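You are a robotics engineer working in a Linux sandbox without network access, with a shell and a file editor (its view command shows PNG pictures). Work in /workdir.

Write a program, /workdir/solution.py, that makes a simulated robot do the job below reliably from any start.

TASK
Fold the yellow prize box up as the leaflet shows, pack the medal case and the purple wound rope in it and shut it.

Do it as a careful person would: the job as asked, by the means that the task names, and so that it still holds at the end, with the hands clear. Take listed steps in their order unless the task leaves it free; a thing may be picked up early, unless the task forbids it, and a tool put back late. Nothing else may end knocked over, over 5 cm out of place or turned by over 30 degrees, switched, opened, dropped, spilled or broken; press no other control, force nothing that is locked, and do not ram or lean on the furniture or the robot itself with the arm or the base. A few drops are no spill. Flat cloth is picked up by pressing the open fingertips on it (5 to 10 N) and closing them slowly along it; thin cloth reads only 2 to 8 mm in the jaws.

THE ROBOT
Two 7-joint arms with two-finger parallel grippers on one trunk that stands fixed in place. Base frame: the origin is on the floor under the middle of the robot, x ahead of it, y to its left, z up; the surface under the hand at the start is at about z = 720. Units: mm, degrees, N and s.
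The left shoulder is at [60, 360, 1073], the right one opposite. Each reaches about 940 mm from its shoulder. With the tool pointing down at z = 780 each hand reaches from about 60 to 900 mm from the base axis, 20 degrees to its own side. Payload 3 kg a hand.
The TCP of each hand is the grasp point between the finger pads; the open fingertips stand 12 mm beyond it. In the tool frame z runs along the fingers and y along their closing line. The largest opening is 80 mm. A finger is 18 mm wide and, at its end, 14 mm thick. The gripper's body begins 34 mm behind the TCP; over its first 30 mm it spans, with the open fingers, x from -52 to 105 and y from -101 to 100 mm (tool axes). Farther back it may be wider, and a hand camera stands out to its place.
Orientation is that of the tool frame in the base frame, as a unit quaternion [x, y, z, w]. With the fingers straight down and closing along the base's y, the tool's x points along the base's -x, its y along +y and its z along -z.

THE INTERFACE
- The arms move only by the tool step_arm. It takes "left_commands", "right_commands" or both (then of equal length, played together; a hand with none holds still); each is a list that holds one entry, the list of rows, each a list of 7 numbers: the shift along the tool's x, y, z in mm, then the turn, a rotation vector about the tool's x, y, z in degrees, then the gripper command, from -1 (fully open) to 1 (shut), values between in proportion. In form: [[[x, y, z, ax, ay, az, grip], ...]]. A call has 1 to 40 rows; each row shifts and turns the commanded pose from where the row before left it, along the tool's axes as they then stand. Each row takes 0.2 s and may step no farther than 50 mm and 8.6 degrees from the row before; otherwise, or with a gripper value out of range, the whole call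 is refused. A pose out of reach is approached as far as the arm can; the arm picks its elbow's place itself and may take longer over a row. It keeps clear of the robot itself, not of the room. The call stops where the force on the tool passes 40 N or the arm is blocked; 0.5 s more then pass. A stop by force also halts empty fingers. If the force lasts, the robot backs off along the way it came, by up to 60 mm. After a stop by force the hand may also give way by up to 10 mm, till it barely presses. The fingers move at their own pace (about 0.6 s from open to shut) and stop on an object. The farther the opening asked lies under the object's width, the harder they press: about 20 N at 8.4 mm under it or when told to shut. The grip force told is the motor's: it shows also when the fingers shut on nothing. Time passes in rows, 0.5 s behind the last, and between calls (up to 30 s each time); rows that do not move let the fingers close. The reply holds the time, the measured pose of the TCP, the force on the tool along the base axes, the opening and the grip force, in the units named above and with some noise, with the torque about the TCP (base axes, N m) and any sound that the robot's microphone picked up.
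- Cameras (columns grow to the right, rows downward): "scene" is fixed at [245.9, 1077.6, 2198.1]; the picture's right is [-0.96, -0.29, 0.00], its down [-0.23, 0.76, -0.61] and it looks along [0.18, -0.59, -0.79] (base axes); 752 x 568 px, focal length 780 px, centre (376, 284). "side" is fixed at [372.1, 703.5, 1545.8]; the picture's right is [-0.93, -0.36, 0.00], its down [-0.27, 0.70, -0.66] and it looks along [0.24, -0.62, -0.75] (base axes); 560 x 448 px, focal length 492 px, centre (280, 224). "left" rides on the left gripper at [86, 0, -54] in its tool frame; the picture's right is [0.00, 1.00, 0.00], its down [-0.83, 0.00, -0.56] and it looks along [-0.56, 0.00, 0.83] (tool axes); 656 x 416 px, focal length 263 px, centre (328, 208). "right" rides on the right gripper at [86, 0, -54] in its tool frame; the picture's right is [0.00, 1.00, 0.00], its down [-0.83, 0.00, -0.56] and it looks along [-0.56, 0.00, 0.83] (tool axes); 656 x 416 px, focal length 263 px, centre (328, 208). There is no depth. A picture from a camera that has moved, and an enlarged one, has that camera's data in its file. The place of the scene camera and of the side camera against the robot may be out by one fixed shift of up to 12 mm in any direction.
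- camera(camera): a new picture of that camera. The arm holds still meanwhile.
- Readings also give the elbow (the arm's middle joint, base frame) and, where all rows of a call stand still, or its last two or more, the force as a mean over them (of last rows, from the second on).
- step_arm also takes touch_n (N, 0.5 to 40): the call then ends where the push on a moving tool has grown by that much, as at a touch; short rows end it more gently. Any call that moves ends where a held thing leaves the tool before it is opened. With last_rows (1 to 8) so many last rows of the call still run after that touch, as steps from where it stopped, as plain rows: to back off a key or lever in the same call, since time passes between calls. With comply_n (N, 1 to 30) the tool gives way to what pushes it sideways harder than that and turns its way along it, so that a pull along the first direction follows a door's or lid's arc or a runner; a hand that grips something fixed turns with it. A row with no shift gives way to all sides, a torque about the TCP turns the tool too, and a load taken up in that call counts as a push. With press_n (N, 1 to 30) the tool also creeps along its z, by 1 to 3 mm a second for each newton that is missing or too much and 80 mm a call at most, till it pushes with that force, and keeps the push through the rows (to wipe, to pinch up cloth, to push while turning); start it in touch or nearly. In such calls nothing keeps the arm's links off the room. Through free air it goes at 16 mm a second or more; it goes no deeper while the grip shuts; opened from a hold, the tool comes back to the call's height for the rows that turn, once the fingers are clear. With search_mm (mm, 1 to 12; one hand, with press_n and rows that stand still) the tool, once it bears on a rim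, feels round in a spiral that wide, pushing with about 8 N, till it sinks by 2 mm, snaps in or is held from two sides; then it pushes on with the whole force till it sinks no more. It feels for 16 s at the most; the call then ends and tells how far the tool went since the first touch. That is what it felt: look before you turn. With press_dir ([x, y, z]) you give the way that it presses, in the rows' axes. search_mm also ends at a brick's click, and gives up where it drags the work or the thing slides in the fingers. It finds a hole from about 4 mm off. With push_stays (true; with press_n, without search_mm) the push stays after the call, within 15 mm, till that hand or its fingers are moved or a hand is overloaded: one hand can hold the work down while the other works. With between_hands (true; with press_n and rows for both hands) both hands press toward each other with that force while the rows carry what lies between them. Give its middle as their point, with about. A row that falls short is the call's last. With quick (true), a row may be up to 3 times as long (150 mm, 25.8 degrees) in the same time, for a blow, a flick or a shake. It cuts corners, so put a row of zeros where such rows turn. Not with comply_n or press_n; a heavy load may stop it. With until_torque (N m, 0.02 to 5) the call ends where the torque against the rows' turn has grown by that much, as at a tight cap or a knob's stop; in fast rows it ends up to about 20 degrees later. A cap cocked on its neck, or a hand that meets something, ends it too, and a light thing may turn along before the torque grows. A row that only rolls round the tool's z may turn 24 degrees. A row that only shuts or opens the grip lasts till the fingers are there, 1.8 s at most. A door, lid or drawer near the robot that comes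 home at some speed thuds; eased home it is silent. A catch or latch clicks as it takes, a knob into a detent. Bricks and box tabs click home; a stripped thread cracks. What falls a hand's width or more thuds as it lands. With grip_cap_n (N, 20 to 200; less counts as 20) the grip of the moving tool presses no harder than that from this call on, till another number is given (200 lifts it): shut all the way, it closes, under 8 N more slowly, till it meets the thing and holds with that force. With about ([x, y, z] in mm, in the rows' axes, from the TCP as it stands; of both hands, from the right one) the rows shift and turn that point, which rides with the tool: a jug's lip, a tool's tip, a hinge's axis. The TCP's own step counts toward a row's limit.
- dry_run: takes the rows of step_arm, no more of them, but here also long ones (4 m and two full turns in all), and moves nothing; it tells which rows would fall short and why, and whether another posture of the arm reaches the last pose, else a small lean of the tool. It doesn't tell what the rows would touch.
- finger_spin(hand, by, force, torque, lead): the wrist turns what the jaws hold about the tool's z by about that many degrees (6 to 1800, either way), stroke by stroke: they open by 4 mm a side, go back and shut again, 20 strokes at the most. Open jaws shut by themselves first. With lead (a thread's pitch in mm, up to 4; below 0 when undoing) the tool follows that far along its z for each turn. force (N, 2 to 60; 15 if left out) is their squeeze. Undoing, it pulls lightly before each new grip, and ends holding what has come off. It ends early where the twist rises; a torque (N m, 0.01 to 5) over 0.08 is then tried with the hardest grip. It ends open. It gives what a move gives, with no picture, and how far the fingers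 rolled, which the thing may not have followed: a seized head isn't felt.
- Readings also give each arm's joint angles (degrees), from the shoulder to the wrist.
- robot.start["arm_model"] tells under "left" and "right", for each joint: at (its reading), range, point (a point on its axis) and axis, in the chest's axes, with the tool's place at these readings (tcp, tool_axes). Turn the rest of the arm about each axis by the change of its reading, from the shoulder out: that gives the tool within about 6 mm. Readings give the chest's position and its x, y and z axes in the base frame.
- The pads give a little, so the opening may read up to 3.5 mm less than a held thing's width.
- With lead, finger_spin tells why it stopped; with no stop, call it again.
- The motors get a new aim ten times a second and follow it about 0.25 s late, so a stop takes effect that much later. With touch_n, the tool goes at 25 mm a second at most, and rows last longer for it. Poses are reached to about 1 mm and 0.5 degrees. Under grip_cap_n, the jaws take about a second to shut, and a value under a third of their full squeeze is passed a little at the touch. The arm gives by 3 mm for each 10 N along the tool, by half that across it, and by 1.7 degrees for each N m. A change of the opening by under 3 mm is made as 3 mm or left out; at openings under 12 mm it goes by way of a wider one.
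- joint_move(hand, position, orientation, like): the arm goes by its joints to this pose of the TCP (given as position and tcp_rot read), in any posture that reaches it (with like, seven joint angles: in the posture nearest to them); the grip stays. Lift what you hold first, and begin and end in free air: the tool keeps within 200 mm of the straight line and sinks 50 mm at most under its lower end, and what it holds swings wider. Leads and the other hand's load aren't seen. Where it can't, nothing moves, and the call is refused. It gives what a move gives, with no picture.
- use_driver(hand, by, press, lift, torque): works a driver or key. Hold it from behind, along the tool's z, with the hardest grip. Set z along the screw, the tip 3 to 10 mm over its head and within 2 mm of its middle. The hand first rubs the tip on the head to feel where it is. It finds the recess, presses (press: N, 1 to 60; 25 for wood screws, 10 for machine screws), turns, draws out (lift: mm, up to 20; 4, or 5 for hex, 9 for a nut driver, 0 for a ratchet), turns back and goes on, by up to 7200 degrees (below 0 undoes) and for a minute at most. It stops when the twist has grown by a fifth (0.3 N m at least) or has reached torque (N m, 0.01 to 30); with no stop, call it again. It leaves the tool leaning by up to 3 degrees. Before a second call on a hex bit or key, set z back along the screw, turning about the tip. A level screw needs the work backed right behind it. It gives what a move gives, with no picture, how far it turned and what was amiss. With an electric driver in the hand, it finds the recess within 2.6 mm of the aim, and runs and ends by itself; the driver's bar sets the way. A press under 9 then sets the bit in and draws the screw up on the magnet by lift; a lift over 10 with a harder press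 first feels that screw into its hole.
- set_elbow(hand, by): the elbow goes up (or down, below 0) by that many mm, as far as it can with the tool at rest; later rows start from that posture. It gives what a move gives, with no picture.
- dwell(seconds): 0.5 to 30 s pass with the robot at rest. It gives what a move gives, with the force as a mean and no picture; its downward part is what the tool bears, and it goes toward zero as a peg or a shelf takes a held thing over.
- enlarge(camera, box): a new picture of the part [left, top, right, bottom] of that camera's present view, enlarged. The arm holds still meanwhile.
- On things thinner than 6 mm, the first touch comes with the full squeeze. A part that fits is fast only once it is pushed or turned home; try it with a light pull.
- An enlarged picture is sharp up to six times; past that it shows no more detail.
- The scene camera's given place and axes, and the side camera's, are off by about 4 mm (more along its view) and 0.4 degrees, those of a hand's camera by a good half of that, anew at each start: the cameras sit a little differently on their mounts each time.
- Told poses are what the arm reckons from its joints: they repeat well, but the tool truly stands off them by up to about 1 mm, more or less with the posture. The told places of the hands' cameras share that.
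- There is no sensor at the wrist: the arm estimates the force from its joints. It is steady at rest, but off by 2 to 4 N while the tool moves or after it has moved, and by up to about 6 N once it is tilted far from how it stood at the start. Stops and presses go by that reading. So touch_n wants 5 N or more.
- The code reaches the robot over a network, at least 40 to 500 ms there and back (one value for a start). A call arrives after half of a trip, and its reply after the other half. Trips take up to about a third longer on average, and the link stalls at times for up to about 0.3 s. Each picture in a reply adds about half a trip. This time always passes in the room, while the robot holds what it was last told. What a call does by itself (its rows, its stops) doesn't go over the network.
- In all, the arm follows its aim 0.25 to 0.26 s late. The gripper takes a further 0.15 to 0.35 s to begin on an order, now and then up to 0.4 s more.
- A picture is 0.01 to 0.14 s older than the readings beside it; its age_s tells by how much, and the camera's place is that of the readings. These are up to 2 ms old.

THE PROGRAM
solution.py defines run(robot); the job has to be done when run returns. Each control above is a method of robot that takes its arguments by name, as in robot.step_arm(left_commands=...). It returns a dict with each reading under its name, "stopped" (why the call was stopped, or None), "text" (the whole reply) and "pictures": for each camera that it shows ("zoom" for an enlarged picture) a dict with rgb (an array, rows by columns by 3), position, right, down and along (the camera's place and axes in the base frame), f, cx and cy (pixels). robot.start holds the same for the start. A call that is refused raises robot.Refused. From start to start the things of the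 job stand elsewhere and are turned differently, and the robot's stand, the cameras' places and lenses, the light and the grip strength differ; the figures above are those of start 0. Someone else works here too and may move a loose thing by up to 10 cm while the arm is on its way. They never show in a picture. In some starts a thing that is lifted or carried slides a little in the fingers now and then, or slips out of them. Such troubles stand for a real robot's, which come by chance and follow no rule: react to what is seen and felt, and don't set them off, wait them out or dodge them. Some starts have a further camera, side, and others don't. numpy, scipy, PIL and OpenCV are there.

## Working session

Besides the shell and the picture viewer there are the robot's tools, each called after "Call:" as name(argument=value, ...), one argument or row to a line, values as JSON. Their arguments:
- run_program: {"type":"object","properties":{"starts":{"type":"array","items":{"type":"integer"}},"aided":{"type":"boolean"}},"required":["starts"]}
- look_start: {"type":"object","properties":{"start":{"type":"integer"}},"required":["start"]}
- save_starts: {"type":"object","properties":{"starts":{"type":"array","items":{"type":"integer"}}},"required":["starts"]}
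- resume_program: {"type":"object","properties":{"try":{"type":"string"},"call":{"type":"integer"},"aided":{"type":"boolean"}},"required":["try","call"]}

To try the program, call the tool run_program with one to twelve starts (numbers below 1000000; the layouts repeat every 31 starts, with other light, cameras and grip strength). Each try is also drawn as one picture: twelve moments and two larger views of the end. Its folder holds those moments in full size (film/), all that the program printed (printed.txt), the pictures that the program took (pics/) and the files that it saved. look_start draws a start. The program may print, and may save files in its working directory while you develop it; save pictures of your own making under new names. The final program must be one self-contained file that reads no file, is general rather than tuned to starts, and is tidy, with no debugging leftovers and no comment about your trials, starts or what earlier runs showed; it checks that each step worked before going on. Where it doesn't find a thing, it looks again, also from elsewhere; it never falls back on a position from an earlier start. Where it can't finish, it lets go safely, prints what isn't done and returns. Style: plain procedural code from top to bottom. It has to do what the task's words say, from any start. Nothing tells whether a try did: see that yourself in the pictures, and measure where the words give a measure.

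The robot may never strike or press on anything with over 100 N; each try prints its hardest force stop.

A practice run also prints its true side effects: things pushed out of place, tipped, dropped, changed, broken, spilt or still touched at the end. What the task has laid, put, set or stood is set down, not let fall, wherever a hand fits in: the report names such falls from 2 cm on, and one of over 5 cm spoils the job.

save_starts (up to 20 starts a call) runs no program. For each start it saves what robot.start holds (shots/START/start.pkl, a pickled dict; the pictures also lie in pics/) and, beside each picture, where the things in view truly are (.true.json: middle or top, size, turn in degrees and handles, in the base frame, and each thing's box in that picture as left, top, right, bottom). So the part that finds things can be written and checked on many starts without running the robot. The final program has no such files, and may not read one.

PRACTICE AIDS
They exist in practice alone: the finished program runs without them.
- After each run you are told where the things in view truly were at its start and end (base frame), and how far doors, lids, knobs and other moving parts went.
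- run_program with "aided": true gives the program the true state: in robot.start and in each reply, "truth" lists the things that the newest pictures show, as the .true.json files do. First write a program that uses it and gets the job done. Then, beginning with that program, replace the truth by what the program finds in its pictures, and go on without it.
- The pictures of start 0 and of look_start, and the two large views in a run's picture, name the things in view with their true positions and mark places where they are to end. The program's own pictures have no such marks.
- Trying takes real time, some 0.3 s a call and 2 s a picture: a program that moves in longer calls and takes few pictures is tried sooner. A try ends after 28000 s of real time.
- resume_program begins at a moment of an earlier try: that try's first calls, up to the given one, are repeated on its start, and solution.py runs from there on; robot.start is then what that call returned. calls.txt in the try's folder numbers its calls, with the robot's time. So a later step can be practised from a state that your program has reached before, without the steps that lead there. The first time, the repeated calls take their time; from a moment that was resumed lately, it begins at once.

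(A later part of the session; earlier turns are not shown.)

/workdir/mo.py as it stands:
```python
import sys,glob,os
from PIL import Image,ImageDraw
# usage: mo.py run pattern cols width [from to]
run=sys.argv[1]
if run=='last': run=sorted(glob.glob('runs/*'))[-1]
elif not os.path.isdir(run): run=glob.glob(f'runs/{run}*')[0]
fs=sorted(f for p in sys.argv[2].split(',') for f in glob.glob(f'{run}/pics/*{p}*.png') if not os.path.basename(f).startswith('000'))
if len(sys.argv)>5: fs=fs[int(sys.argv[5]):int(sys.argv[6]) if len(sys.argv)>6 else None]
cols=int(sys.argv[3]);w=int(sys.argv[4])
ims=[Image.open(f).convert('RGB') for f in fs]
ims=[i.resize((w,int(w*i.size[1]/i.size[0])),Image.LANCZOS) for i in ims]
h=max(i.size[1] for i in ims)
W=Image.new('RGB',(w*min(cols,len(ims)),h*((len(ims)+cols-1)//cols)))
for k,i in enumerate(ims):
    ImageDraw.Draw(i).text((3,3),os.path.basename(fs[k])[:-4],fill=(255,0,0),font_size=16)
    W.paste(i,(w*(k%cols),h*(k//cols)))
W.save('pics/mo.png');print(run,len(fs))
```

Call:
run_program(
  starts=[18],
  aided=true,
)

```text
start 18: the program ran to its end; ended at 63 s after 31 calls; force stops 0; side effects: prize box is still touched; prize box left side is still touched; picture: runs/010_start18/film.png
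truly, at the start (base frame, mm): yellow prize box middle [506.0, 49.0, 721.0], turned -82.0 degrees; medal case middle [592.0, -296.0, 728.0], turned 169.0 degrees; yellow prize box inside top [510.0, 50.0, 723.0], turned -82.0 degrees; purple wound rope middle [644.0, 465.0, 736.0], turned -83.0 degrees; yellow prize box right inner wall middle [534.0, -159.0, 721.0], turned to 0.0 degrees (shut 90.0, open 0.0); yellow prize box right wall top middle [529.0, -123.0, 721.0], turned to 0.0 degrees (shut 90.0, open 0.0); yellow prize box right outer wall middle [524.0, -86.0, 721.0], turned to -0.0 degrees (shut 90.0, open 0.0); yellow prize box right front ear middle [436.0, -86.0, 721.0], turned to -0.0 degrees (shut 90.0, open 0.0); yellow prize box right back ear middle [609.0, -63.0, 721.0], turned to 0.0 degrees (shut 90.0, open 0.0); yellow prize box left inner wall middle [479.0, 258.0, 721.0], turned to 0.0 degrees (shut 90.0, open 0.0); yellow prize box left wall top middle [484.0, 222.0, 721.0], turned to 0.0 degrees (shut 90.0, open 0.0); yellow prize box right lid wing middle [696.0, -43.0, 721.0], turned to 0.0 degrees (shut 90.0, open 0.0); yellow prize box left back ear middle [577.0, 184.0, 721.0], turned to 0.0 degrees (shut 90.0, open 0.0); yellow prize box left outer wall middle [488.0, 185.0, 721.0], turned to -0.0 degrees (shut 90.0, open 0.0); yellow prize box front wall middle [418.0, 38.0, 721.0], turned to 0.0 degrees (shut 90.0, open 0.0); yellow prize box left lid wing middle [666.0, 188.0, 721.0], turned to 0.0 degrees (shut 90.0, open 0.0)
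truly, at the end (base frame, mm): yellow prize box middle [473.0, 41.0, 721.0], turned -84.0 degrees; medal case middle [592.0, -296.0, 728.0], turned 169.0 degrees; yellow prize box inside top [477.0, 41.0, 723.0], turned -84.0 degrees; purple wound rope middle [644.0, 465.0, 736.0], turned -83.0 degrees; yellow prize box left outer wall middle [458.0, 177.0, 721.0], turned to -0.0 degrees (shut 90.0, open 0.0); yellow prize box left front ear middle [372.0, 156.0, 722.0], turned to 0.0 degrees (shut 90.0, open 0.0); yellow prize box right lid wing middle [660.0, -57.0, 722.0], turned to 0.0 degrees (shut 90.0, open 0.0); yellow prize box left wall top middle [454.0, 214.0, 721.0], turned to 0.0 degrees (shut 90.0, open 0.0); yellow prize box front wall middle [384.0, 32.0, 722.0], turned to 0.1 degrees (shut 90.0, open 0.0); yellow prize box left back ear middle [547.0, 174.0, 722.0], turned to 0.1 degrees (shut 90.0, open 0.0); yellow prize box right back ear middle [573.0, -74.0, 722.0], turned to 0.0 degrees (shut 90.0, open 0.0); yellow prize box left inner wall middle [450.0, 250.0, 722.0], turned to -0.0 degrees (shut 90.0, open 0.0); yellow prize box back wall middle [561.0, 50.0, 722.0], turned to -0.0 degrees (shut 90.0, open 0.0); yellow prize box lid middle [648.0, 60.0, 722.0], turned to 0.0 degrees (shut 90.0, open 0.0); yellow prize box tuck flap middle [731.0, 68.0, 722.0], turned to 0.1 degrees (shut 90.0, open 0.0); yellow prize box right wall top middle [491.0, -132.0, 722.0], turned to 0.0 degrees (shut 90.0, open 0.0)
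truly, parts that move: yellow prize box right inner wall turns from 90 (shut) to 0 (open) degrees: 0 at the start, 0 to 0 on the way, 0 at the end; yellow prize box right wall top turns from 90 (shut) to 0 (open) degrees: 0 at the start, 0 to 0 on the way, 0 at the end; yellow prize box right outer wall turns from 90 (shut) to 0 (open) degrees: -0 at the start, -0 to -0 on the way, -0 at the end; yellow prize box right front ear turns from 90 (shut) to 0 (open) degrees: -0 at the start, -0 to -0 on the way, 0 at the end; yellow prize box right back ear turns from 90 (shut) to 0 (open) degrees: 0 at the start, 0 to 0 on the way, 0 at the end; yellow prize box left inner wall turns from 90 (shut) to 0 (open) degrees: 0 at the start, 0 to 0 on the way, -0 at the end; yellow prize box left wall top turns from 90 (shut) to 0 (open) degrees: 0 at the start, 0 to 0 on the way, 0 at the end; yellow prize box right lid wing turns from 90 (shut) to 0 (open) degrees: 0 at the start, 0 to 0 on the way, 0 at the end
t=1.9 R p=[ 449.3 -300.4  950. ] e=[-0.7 -0.4  0. ] a=0.1 F=[0.9 1.5 0.6] w=80.1 |  
t=10.2 L p=[525.2  51.5 736.1] e=[ 0.1  0.  -0.1] a=0.2 F=[-3.5  4.   9. ] w=80.1 |  
t=12.4 L p=[460.6  38.8 736. ] e=[ 1.2 -1.  -0.1] a=0.5 F=[ 2.7  1.  11.2] w=80.1 |  
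t=13.9 L p=[459.6  40.1 811.4] e=[-1.   1.3 -4.6] a=0.7 F=[ 0.9  1.6 -1.1] w=80.1 |  
  box [471.0, 41.0, 722.0] -84.0 0 {}
t=21.6 L p=[640.9 118.1 737.1] e=[ 1.1 -0.4 -0.6] a=0.7 F=[-2.7  2.2 15.9] w=59.5 |  
edge 17.1207860182044 0.3001199148603746
t=34.8 R p=[671.9 -84.2 775.6] e=[-0.2 -0.7  0.2] a=0.3 F=[-0.1  0.4 -0.3] w=0.0 |  
  box [472.0, 41.0, 722.0] -84.0 0 {}
t=45.0 R p=[664.4 -14.2 768.3] e=[-0.3 -1.1  0.1] a=0.3 F=[ 0.2 -0.3  0.5] w=0.0 |  
t=48.7 R p=[664.4 -14.2 768.3] e=[-0.3 -1.1  0.1] a=0.3 F=[ 0.3 -0.4  0.5] w=0.0 |  
  box [472.0, 41.0, 722.0] -84.0 0 {}
  box [472.0, 41.0, 722.0] -84.0 0 {}
t=55.5 L p=[640.3 119.2 808.8] e=[-0.6  1.1 -8.3] a=0.4 F=[ 0.7  0.8 -1. ] w=60.1 |  
t=62.8 L p=[434.9 127.5 736.9] e=[ 0.3 -0.1 -0.4] a=0.2 F=[-3.5  0.9 15.2] w=79.8 |  
  box [473.0, 41.0, 721.0] -84.0 0 {}
```

```bash
cd /workdir; python3 mo.py last scene,side 4 480; tail -1 $(ls -d runs/* | tail -1)/calls.txt
```

```text
runs/010_start18 9
31 63.2 s camera
```

View /workdir/pics/mo.png

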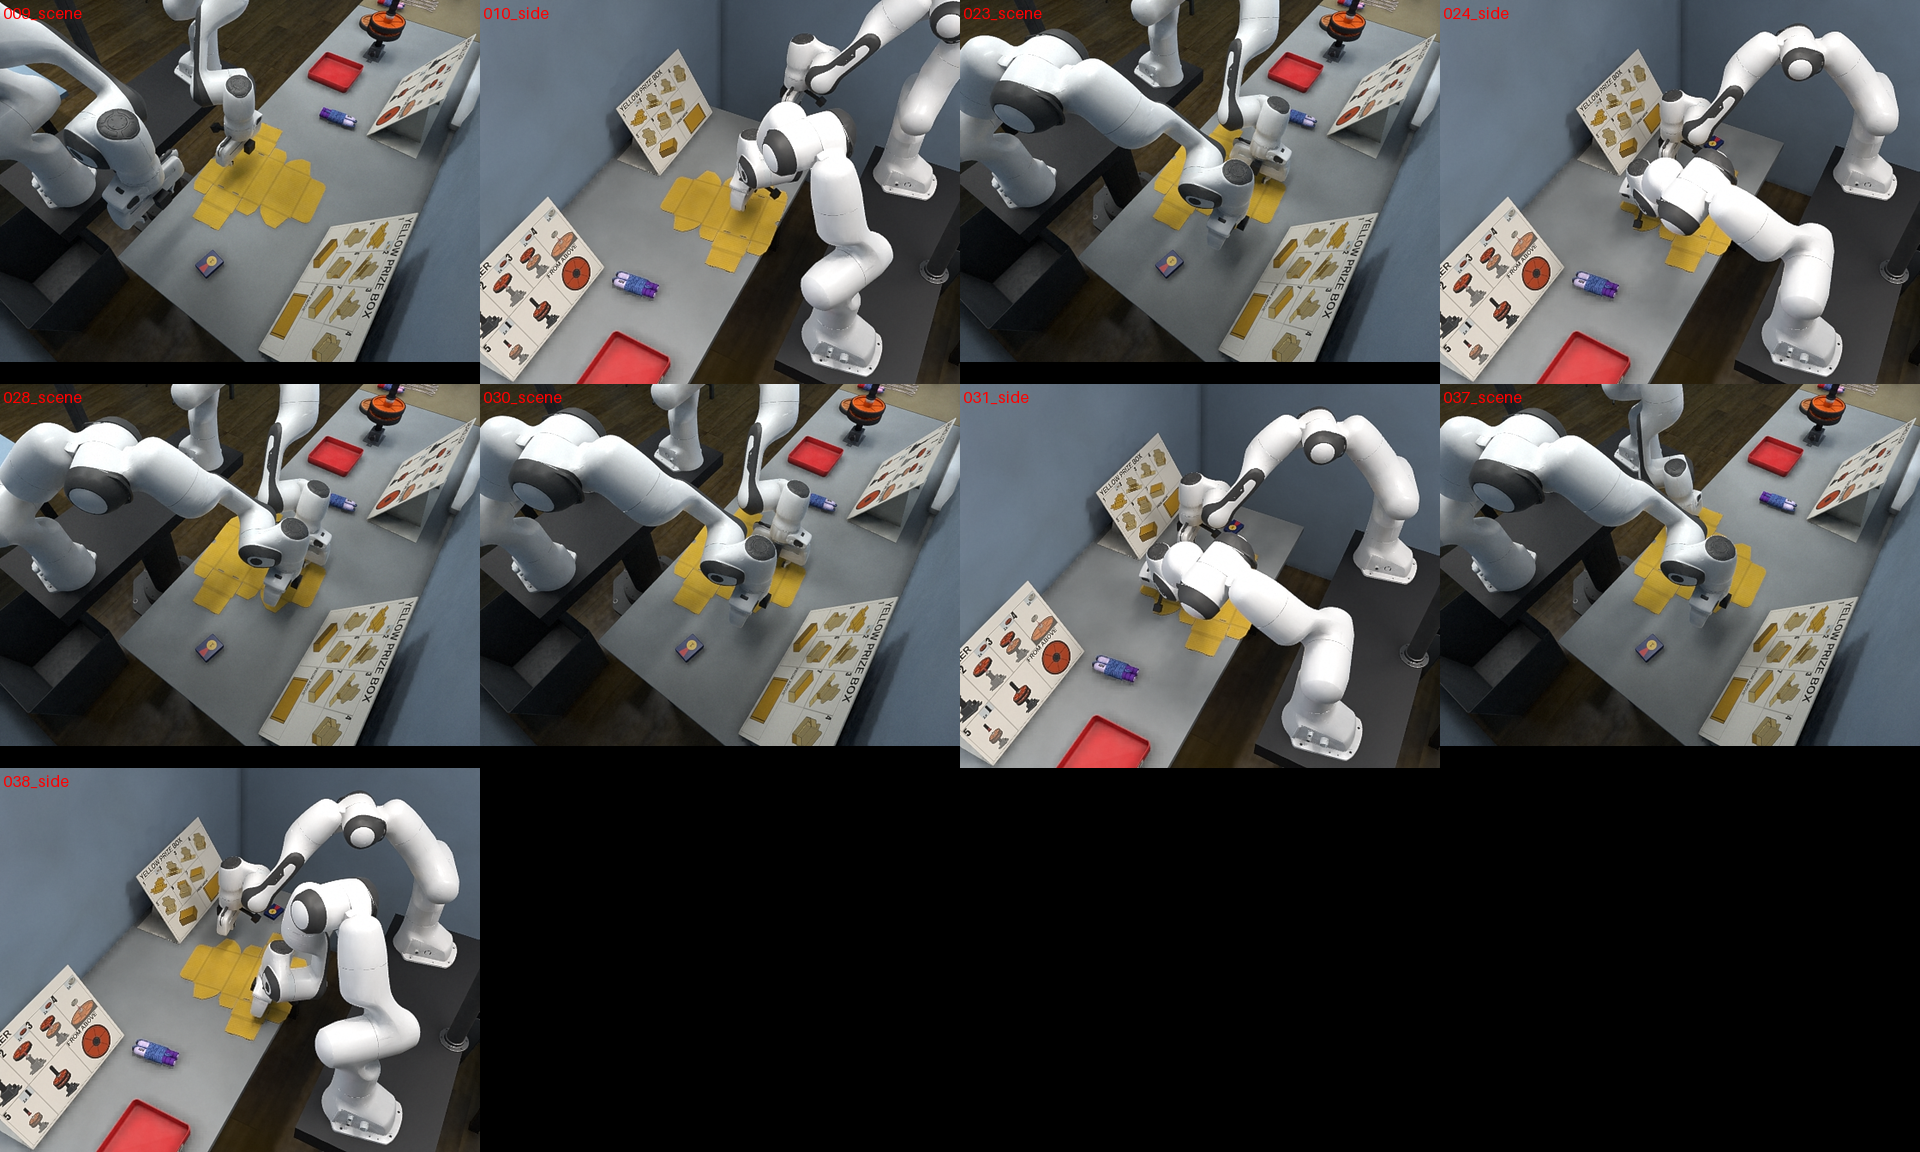

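```bash
cd /workdir && ls -la . dev && cat dev/lib0.py && cat dev/lib1.py && cat dev/e6.py
```

```text
.:
total 68
drwxr-xr-x  7 agent agent 4096 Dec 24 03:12 .
drwxr-xr-x 22 root  root  4096 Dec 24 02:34 ..
drwxr-xr-x  2 agent agent 4096 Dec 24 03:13 dev
-rw-r--r--  1 agent agent  339 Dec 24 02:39 dump.py
-rw-r--r--  1 agent agent  749 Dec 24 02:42 geo.py
-rw-r--r--  1 agent agent 1174 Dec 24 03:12 handshape.py
-rwxr-xr-x  1 agent agent   44 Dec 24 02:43 mk.sh
-rw-r--r--  1 agent agent  914 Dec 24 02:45 mo.py
-rw-r--r--  1 agent agent 1107 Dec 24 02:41 mont.py
drwxr-xr-x  2 agent agent 4096 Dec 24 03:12 pics
-rw-r--r--  1 agent agent  709 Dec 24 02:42 rect.py
drwxr-xr-x 10 agent agent 4096 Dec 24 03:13 runs
drwxr-xr-x 33 agent agent 4096 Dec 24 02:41 shots
-rw-r--r--  1 agent agent 7164 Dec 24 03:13 solution.py
drwxr-xr-x  3 agent agent 4096 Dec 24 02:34 start0
-rw-r--r--  1 agent agent 1253 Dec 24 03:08 top.py

dev:
total 44
drwxr-xr-x 2 agent agent 4096 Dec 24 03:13 .
drwxr-xr-x 7 agent agent 4096 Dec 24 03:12 ..
-rw-r--r-- 1 agent agent  634 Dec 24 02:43 e1.py
-rw-r--r-- 1 agent agent  496 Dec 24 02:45 e2.py
-rw-r--r-- 1 agent agent 1565 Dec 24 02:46 e3.py
-rw-r--r-- 1 agent agent  898 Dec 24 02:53 e4.py
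-rw-r--r-- 1 agent agent 1307 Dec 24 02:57 e5.py
-rw-r--r-- 1 agent agent  399 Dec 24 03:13 e6.py
-rw-r--r-- 1 agent agent 4167 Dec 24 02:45 lib0.py
-rw-r--r-- 1 agent agent 2598 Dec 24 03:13 lib1.py
import numpy as np, time
from scipy.spatial.transform import Rotation as Rot, Slerp
np.set_printoptions(precision=1,suppress=True,linewidth=200)
HANDS=('left','right')
S={}
def init(robot):
    S['robot']=robot; S['r']=robot.start; S['truth']={}
    for h in HANDS:
        sync(h); S[h+'g']=robot.start[h+'_gripper_width']
        if S[h+'g']<1.5: S[h+'g']=0
        if S[h+'g']>79: S[h+'g']=80
    note(robot.start)
def note(r):
    t=r.get('truth')
    if t:
        if isinstance(t,dict): t=t.get('things',t)
        for x in t: S['truth'][x['name'].replace('yellow prize box ','')]=x
def sync(h):
    S[h]=meas(h)
def meas(h):
    r=S['r']; return np.array(r[h+'_position'],float),Rot.from_quat(r[h+'_tcp_rot']).as_matrix()
def rz(a): return Rot.from_euler('z',a,degrees=True).as_matrix()
def rx(a): return Rot.from_euler('x',a,degrees=True).as_matrix()
def ry(a): return Rot.from_euler('y',a,degrees=True).as_matrix()
DOWN=np.diag([-1.,1,-1])
def ang(A,B): return np.degrees(Rot.from_matrix(A.T@B).magnitude())
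def go(left=None,right=None,v=120,w=35,hold=0,quiet=False,**kw):
    """each: list of (p,R,opening) waypoints, same length for both hands"""
    way={h:x for h,x in (('left',left),('right',right)) if x is not None}
    way={h:(x if isinstance(x,list) else [x]) for h,x in way.items()}
    n=max(len(x) for x in way.values())
    cur={h:(S[h][0],S[h][1],S[h+'g']) for h in way}
    seq={h:[] for h in way}
    for i in range(n):
        nx={}
        for h,x in way.items():
            t=x[min(i,len(x)-1)]
            nx[h]=tuple(cur[h][k] if (k>=len(t) or t[k] is None) else t[k] for k in range(3))
        m=max(max(np.linalg.norm(nx[h][0]-cur[h][0])/(v*.2),ang(cur[h][1],nx[h][1])/(w*.2)) for h in way)
        m=max(1,int(np.ceil(m-1e-6)))
        for h in way:
            rv=Rot.from_matrix(cur[h][1].T@nx[h][1]).as_rotvec()
            for k in range(1,m+1):
                seq[h].append((cur[h][0]+(nx[h][0]-cur[h][0])*k/m,cur[h][1]@Rot.from_rotvec(rv*k/m).as_matrix(),nx[h][2]))
        cur=nx
    for h in way: seq[h]+= [seq[h][-1]]*hold
    N=len(next(iter(seq.values())))
    for a in range(0,N,40):
        args={}
        for h in way:
            p,R=S[h]; rows=[]
            for q,Q,g in seq[h][a:a+40]:
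                rows.append([*map(float,R.T@(q-p)),*map(float,Rot.from_matrix(R.T@Q).as_rotvec(degrees=True)),float(np.clip(1-g/40,-1,1))])
                p,R=q,Q
            S[h]=(p,R);S[h+'g']=g
            args[h+'_commands']=[rows]
        r=S['robot'].step_arm(**args,**kw); S['r']=r; note(r)
        if not quiet: show(way)
        if r['stopped'] or kw.get('press_n'):
            for h in way: sync(h)
            if r['stopped']: break
    return r
def show(hs=HANDS):
    r=S['r']; s=f"t={r['time_s']:.1f} "
    for h in hs:
        p,R=meas(h)
        s+=f"{h[0].upper()} p={p} e={p-S[h][0]} a={ang(R,S[h][1]):.1f} F={np.array(r[h+'_force'])} w={r[h+'_gripper_width']} | "
    print(s,r['stopped'] or '')
def look(c='scene'):
    r=S['robot'].camera(camera=c); note(r); return r
def boxframe():
    b=S['truth']['yellow prize box']
    c=np.array(b['centre'],float); c[2]=720
    return c,rz(b['yaw'])
def angles(c='scene'):
    S['truth']={k:v for k,v in S['truth'].items() if 'now' not in v}
    r=look(c)
    b=S['truth']['yellow prize box']
    print('  box',b['centre'],b['yaw'],b['tilt'],{k:v['now'] for k,v in sorted(S['truth'].items()) if 'now' in v and abs(v['now'])>0.5})
def proj(pic,P):
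    d=np.asarray(P,float)-pic['position']; z=d@pic['along']
    return np.stack([pic['cx']+pic['f']*(d@pic['right'])/z,pic['cy']+pic['f']*(d@pic['down'])/z],-1)
def zoom(c,P,mm):
    pic=S['robot'].start['pictures'].get(c) if c in('scene','side') else None
    if pic is None: pic=S.setdefault('cam'+c,None) if c in('scene','side') else None
    if pic is None:
        pic=look(c)['pictures'][c]; S['cam'+c]=pic
    u,v=proj(pic,P); s=pic['f']*mm/np.linalg.norm(P-pic['position'])
    H,Wd=pic['rgb'].shape[:2]
    b=[int(max(0,u-s*1.3)),int(max(0,v-s)),int(min(Wd,u+s*1.3)),int(min(H,v+s))]
    try:
        r=S['robot'].enlarge(camera=c,box=b); note(r); return r
    except Exception as e: print('zoom failed',e)
AX=np.array([[0,-1,0],[-1,0,0],[0,0,-1.]])
def sind(a): return np.sin(np.radians(a))
def cosd(a): return np.cos(np.radians(a))
def ori(yaw=0,lx=0,ly=0): return ry(lx)@rx(-ly)@rz(yaw)@AX
def frame():
    S['c'],S['B']=boxframe()
def P(x,y,z,O,g=None,h='right'):
    """fingertip middle at box coordinates"""
    R=S['B']@O
    return (S['c']+S['B']@np.array([x,y,z+S.get('dz',0.6)],float)-12*R[:,2],R,g)
def tip(h):
    p,R=meas(h); return S['B'].T@(p+12*R[:,2]-S['c'])-[0,0,S.get('dz',0.6)]
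def G(h,way,**kw): return go(**{h:way},**kw)
def up(h,dz=60,**kw): G(h,(S[h][0]+[0,0,dz],),**kw)
def hold_down(h,x,y,O,g=80,f=15,z=90):
    G(h,[P(x,y,z,O,g),P(x,y,14,O,g)],quiet=True)
    G(h,P(x,y,-5,O,g),touch_n=6,quiet=True)
    G(h,(None,),press_n=f,push_stays=True,hold=6,press_dir=list(map(float,S[h][1].T@[0,0,-1.])))
def ang_all(cams=('scene','side')):
    S['truth']={k:v for k,v in S['truth'].items() if 'now' not in v}
    for c in cams: look(c)
    b=S['truth']['yellow prize box']
    print('  box',b['centre'],b['yaw'],b['tilt'],{''.join(w[0] for w in k.split())+('2' if k=='left lid wing' or k=='right lid wing' else ''):v['now'] for k,v in sorted(S['truth'].items()) if 'now' in v and abs(v['now'])>0.5})
def slide_to(h,x,y,yaw):
    frame(); O=ori(0)
    hold_down(h,0,20,O,f=8)
    a=S['truth']['yellow prize box']['yaw']; c=S['c']; p,R=S[h]
    da=(yaw-a+180)%360-180
    way=[(c+(np.array([x,y,720])-c)*t+rz(da*t)@(p-c),rz(da*t)@R) for t in np.linspace(0,1,5)[1:]]
    G(h,way,v=60,w=20,press_n=8)
    up(h,80)
def lift(h,hinge,u,L,O,top=50,pre=1.5,z=70):
    hinge=np.array(hinge,float);u=np.array(u,float)
    at=lambda r,zz:P(*(hinge+u*r),zz,O,0)
    G(h,[at(L+24,z),at(L+24,10)],quiet=True)
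    G(h,at(L+24,-5),touch_n=5,quiet=True)
    z0=tip(h)[2]+0.1
    G(h,at(L+24,z0),quiet=True)
    G(h,at(L+8,z0),touch_n=5,v=10,quiet=True)
    r0=(tip(h)[:2]-hinge)@u; print('edge',r0-L,z0)
    G(h,[at(r0-L+(L-pre)*cosd(a),z0+(L-pre)*sind(a)) for a in (0,3,6,10,15,20,25,30,35,40,45,50,55,60) if a<=top],v=30,hold=10)
    G(h,at(L+24,L*sind(top)),quiet=True)
def fold(h,hinge,u,L,O,a0,a1,hold=25,back=70):
    hinge=np.array(hinge,float);u=np.array(u,float)
    at=lambda r,zz:P(*(hinge+u*r),zz,O,0)
    def arc(a):
        if a<=90: return at((L-1)*cosd(a)+1.4*sind(a)+14.3,max(1.5,1.4+L*sind(a)-10))
        return at((L-10)*cosd(a)+1.4*sind(a)+14.3,1.4+(L-10)*sind(a)-1.4*cosd(a))
    G(h,[at(L+24,max(1.5,1.4+L*sind(a0)-10))]+[arc(a) for a in np.arange(a0,a1+1,5)],v=60,hold=hold)
    ang_all(('scene',))
    G(h,[arc(a) for a in np.arange(a1,back-1,-5)]+[at(L+10,L)],v=80,quiet=True)
def run(robot):
    init(robot)
    go(right=(np.array([450,-300,950.]),))
    slide_to('left',440,40,-90)
    ang_all(); frame()
    hold_down('left',-55,177,ori(-90,-15),g=60)
    lift('right',(92,187),(1,0),57,ori(0))
    ang_all()
    fold('right',(92,187),(1,0),57,ori(0),15,135,back=55)
    ang_all()
    up('left',80)
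    frame()
    hold_down('left',-90,-25,ori(0,0,-10),g=80)
    ang_all()
```

View /workdir/start0/pics/000_scene.png

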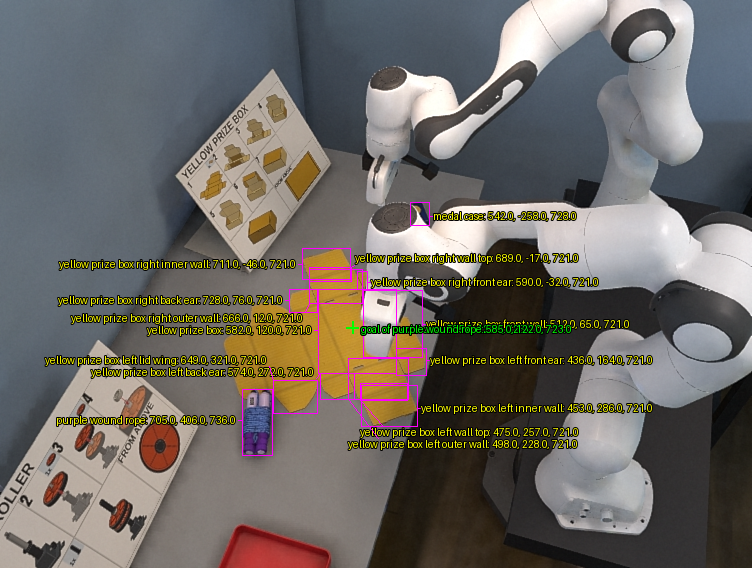

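```bash
cd /workdir && ls pics runs && cat top.py mo.py rect.py && cat runs/010_start18/printed.txt | head -80
```

```text
pics:
hand.png
leaf.png
m0.png
m1.png
m2.png
mo.png
rect.png
t0.png
t1.png

runs:
003_start1
004_start11
005_start12
006_start18
007_start18
008_start18
009_start18
010_start18
import pickle,numpy as np,cv2,json,glob
from PIL import Image
def top(pic,z=720,s=0.36):
    # up = +x, left = +y
    Y,X=np.meshgrid(np.arange(650,-650,-1/s),np.arange(1100,200,-1/s))
    P=np.stack([X,Y,0*X+z],-1)-pic['position']
    d=P@pic['along']
    u=pic['cx']+pic['f']*(P@pic['right'])/d;v=pic['cy']+pic['f']*(P@pic['down'])/d
    return cv2.remap(pic['rgb'],u.astype('f4')-.5,v.astype('f4')-.5,cv2.INTER_AREA),u,v
for part,rng in enumerate([range(0,16),range(16,31)]):
    ims=[]
    for s in rng:
        d=pickle.load(open(f'shots/{s}/start.pkl','rb'))
        L,u,v=top(d['pictures']['left']);R,u2,v2=top(d['pictures']['right'])
        m=(d['left_position'][1]+d['right_position'][1])/2
        k=int((650-m)*.36)
        im=np.hstack([L[:,:k],R[:,k:]])
        Sc,_,_=top(d['pictures']['scene'])
        bad=im.sum(2)==0; im[bad]=Sc[bad]
        for x in (400,600,800): cv2.line(im,(0,int((1100-x)*.36)),(468,int((1100-x)*.36)),(0,255,0),1)
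        cv2.line(im,(234,0),(234,324),(0,255,0),1)
        cv2.putText(im,str(s),(5,25),0,0.9,(255,0,0),2)
        ims.append(im)
    while len(ims)%4: ims.append(np.zeros_like(ims[0]))
    Image.fromarray(np.vstack([np.hstack(ims[i:i+4]) for i in range(0,len(ims),4)])).save(f'pics/t{part}.png')
import sys,glob,os
from PIL import Image,ImageDraw
# usage: mo.py run pattern cols width [from to]
run=sys.argv[1]
if run=='last': run=sorted(glob.glob('runs/*'))[-1]
elif not os.path.isdir(run): run=glob.glob(f'runs/{run}*')[0]
fs=sorted(f for p in sys.argv[2].split(',') for f in glob.glob(f'{run}/pics/*{p}*.png') if not os.path.basename(f).startswith('000'))
if len(sys.argv)>5: fs=fs[int(sys.argv[5]):int(sys.argv[6]) if len(sys.argv)>6 else None]
cols=int(sys.argv[3]);w=int(sys.argv[4])
ims=[Image.open(f).convert('RGB') for f in fs]
ims=[i.resize((w,int(w*i.size[1]/i.size[0])),Image.LANCZOS) for i in ims]
h=max(i.size[1] for i in ims)
W=Image.new('RGB',(w*min(cols,len(ims)),h*((len(ims)+cols-1)//cols)))
for k,i in enumerate(ims):
    ImageDraw.Draw(i).text((3,3),os.path.basename(fs[k])[:-4],fill=(255,0,0),font_size=16)
    W.paste(i,(w*(k%cols),h*(k//cols)))
W.save('pics/mo.png');print(run,len(fs))
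import json,numpy as np,cv2
from PIL import Image
def rect(png,c,yaw,z,x0=-270,x1=270,y0=-150,y1=330,s=3):
    j=json.load(open(png[:-3]+'json'));im=np.array(Image.open(png).convert('RGB'))
    X,Y=np.meshgrid(np.arange(x0,x1,1/s),np.arange(y1,y0,-1/s))
    a=np.radians(yaw)
    P=np.stack([c[0]+X*np.cos(a)-Y*np.sin(a),c[1]+X*np.sin(a)+Y*np.cos(a),0*X+z],-1)-j['position']
    d=P@np.array(j['along'])
    u=j['cx']+j['f']*(P@np.array(j['right']))/d;v=j['cy']+j['f']*(P@np.array(j['down']))/d
    return cv2.remap(im,u.astype('f4')-.5,v.astype('f4')-.5,cv2.INTER_CUBIC)
if __name__=='__main__':
    o=rect('runs/003_start1/pics/008_zoom.png',(549,-35),-104,723)
    Image.fromarray(o).save('pics/rect.png')
t=1.9 R p=[ 449.3 -300.4  950. ] e=[-0.7 -0.4  0. ] a=0.1 F=[0.9 1.5 0.6] w=80.1 |  
t=10.2 L p=[525.2  51.5 736.1] e=[ 0.1  0.  -0.1] a=0.2 F=[-3.5  4.   9. ] w=80.1 |  
t=12.4 L p=[460.6  38.8 736. ] e=[ 1.2 -1.  -0.1] a=0.5 F=[ 2.7  1.  11.2] w=80.1 |  
t=13.9 L p=[459.6  40.1 811.4] e=[-1.   1.3 -4.6] a=0.7 F=[ 0.9  1.6 -1.1] w=80.1 |  
  box [471.0, 41.0, 722.0] -84.0 0 {}
t=21.6 L p=[640.9 118.1 737.1] e=[ 1.1 -0.4 -0.6] a=0.7 F=[-2.7  2.2 15.9] w=59.5 |  
edge 17.1207860182044 0.3001199148603746
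t=34.8 R p=[671.9 -84.2 775.6] e=[-0.2 -0.7  0.2] a=0.3 F=[-0.1  0.4 -0.3] w=0.0 |  
  box [472.0, 41.0, 722.0] -84.0 0 {}
t=45.0 R p=[664.4 -14.2 768.3] e=[-0.3 -1.1  0.1] a=0.3 F=[ 0.2 -0.3  0.5] w=0.0 |  
t=48.7 R p=[664.4 -14.2 768.3] e=[-0.3 -1.1  0.1] a=0.3 F=[ 0.3 -0.4  0.5] w=0.0 |  
  box [472.0, 41.0, 722.0] -84.0 0 {}
  box [472.0, 41.0, 722.0] -84.0 0 {}
t=55.5 L p=[640.3 119.2 808.8] e=[-0.6  1.1 -8.3] a=0.4 F=[ 0.7  0.8 -1. ] w=60.1 |  
t=62.8 L p=[434.9 127.5 736.9] e=[ 0.3 -0.1 -0.4] a=0.2 F=[-3.5  0.9 15.2] w=79.8 |  
  box [473.0, 41.0, 721.0] -84.0 0 {}
```

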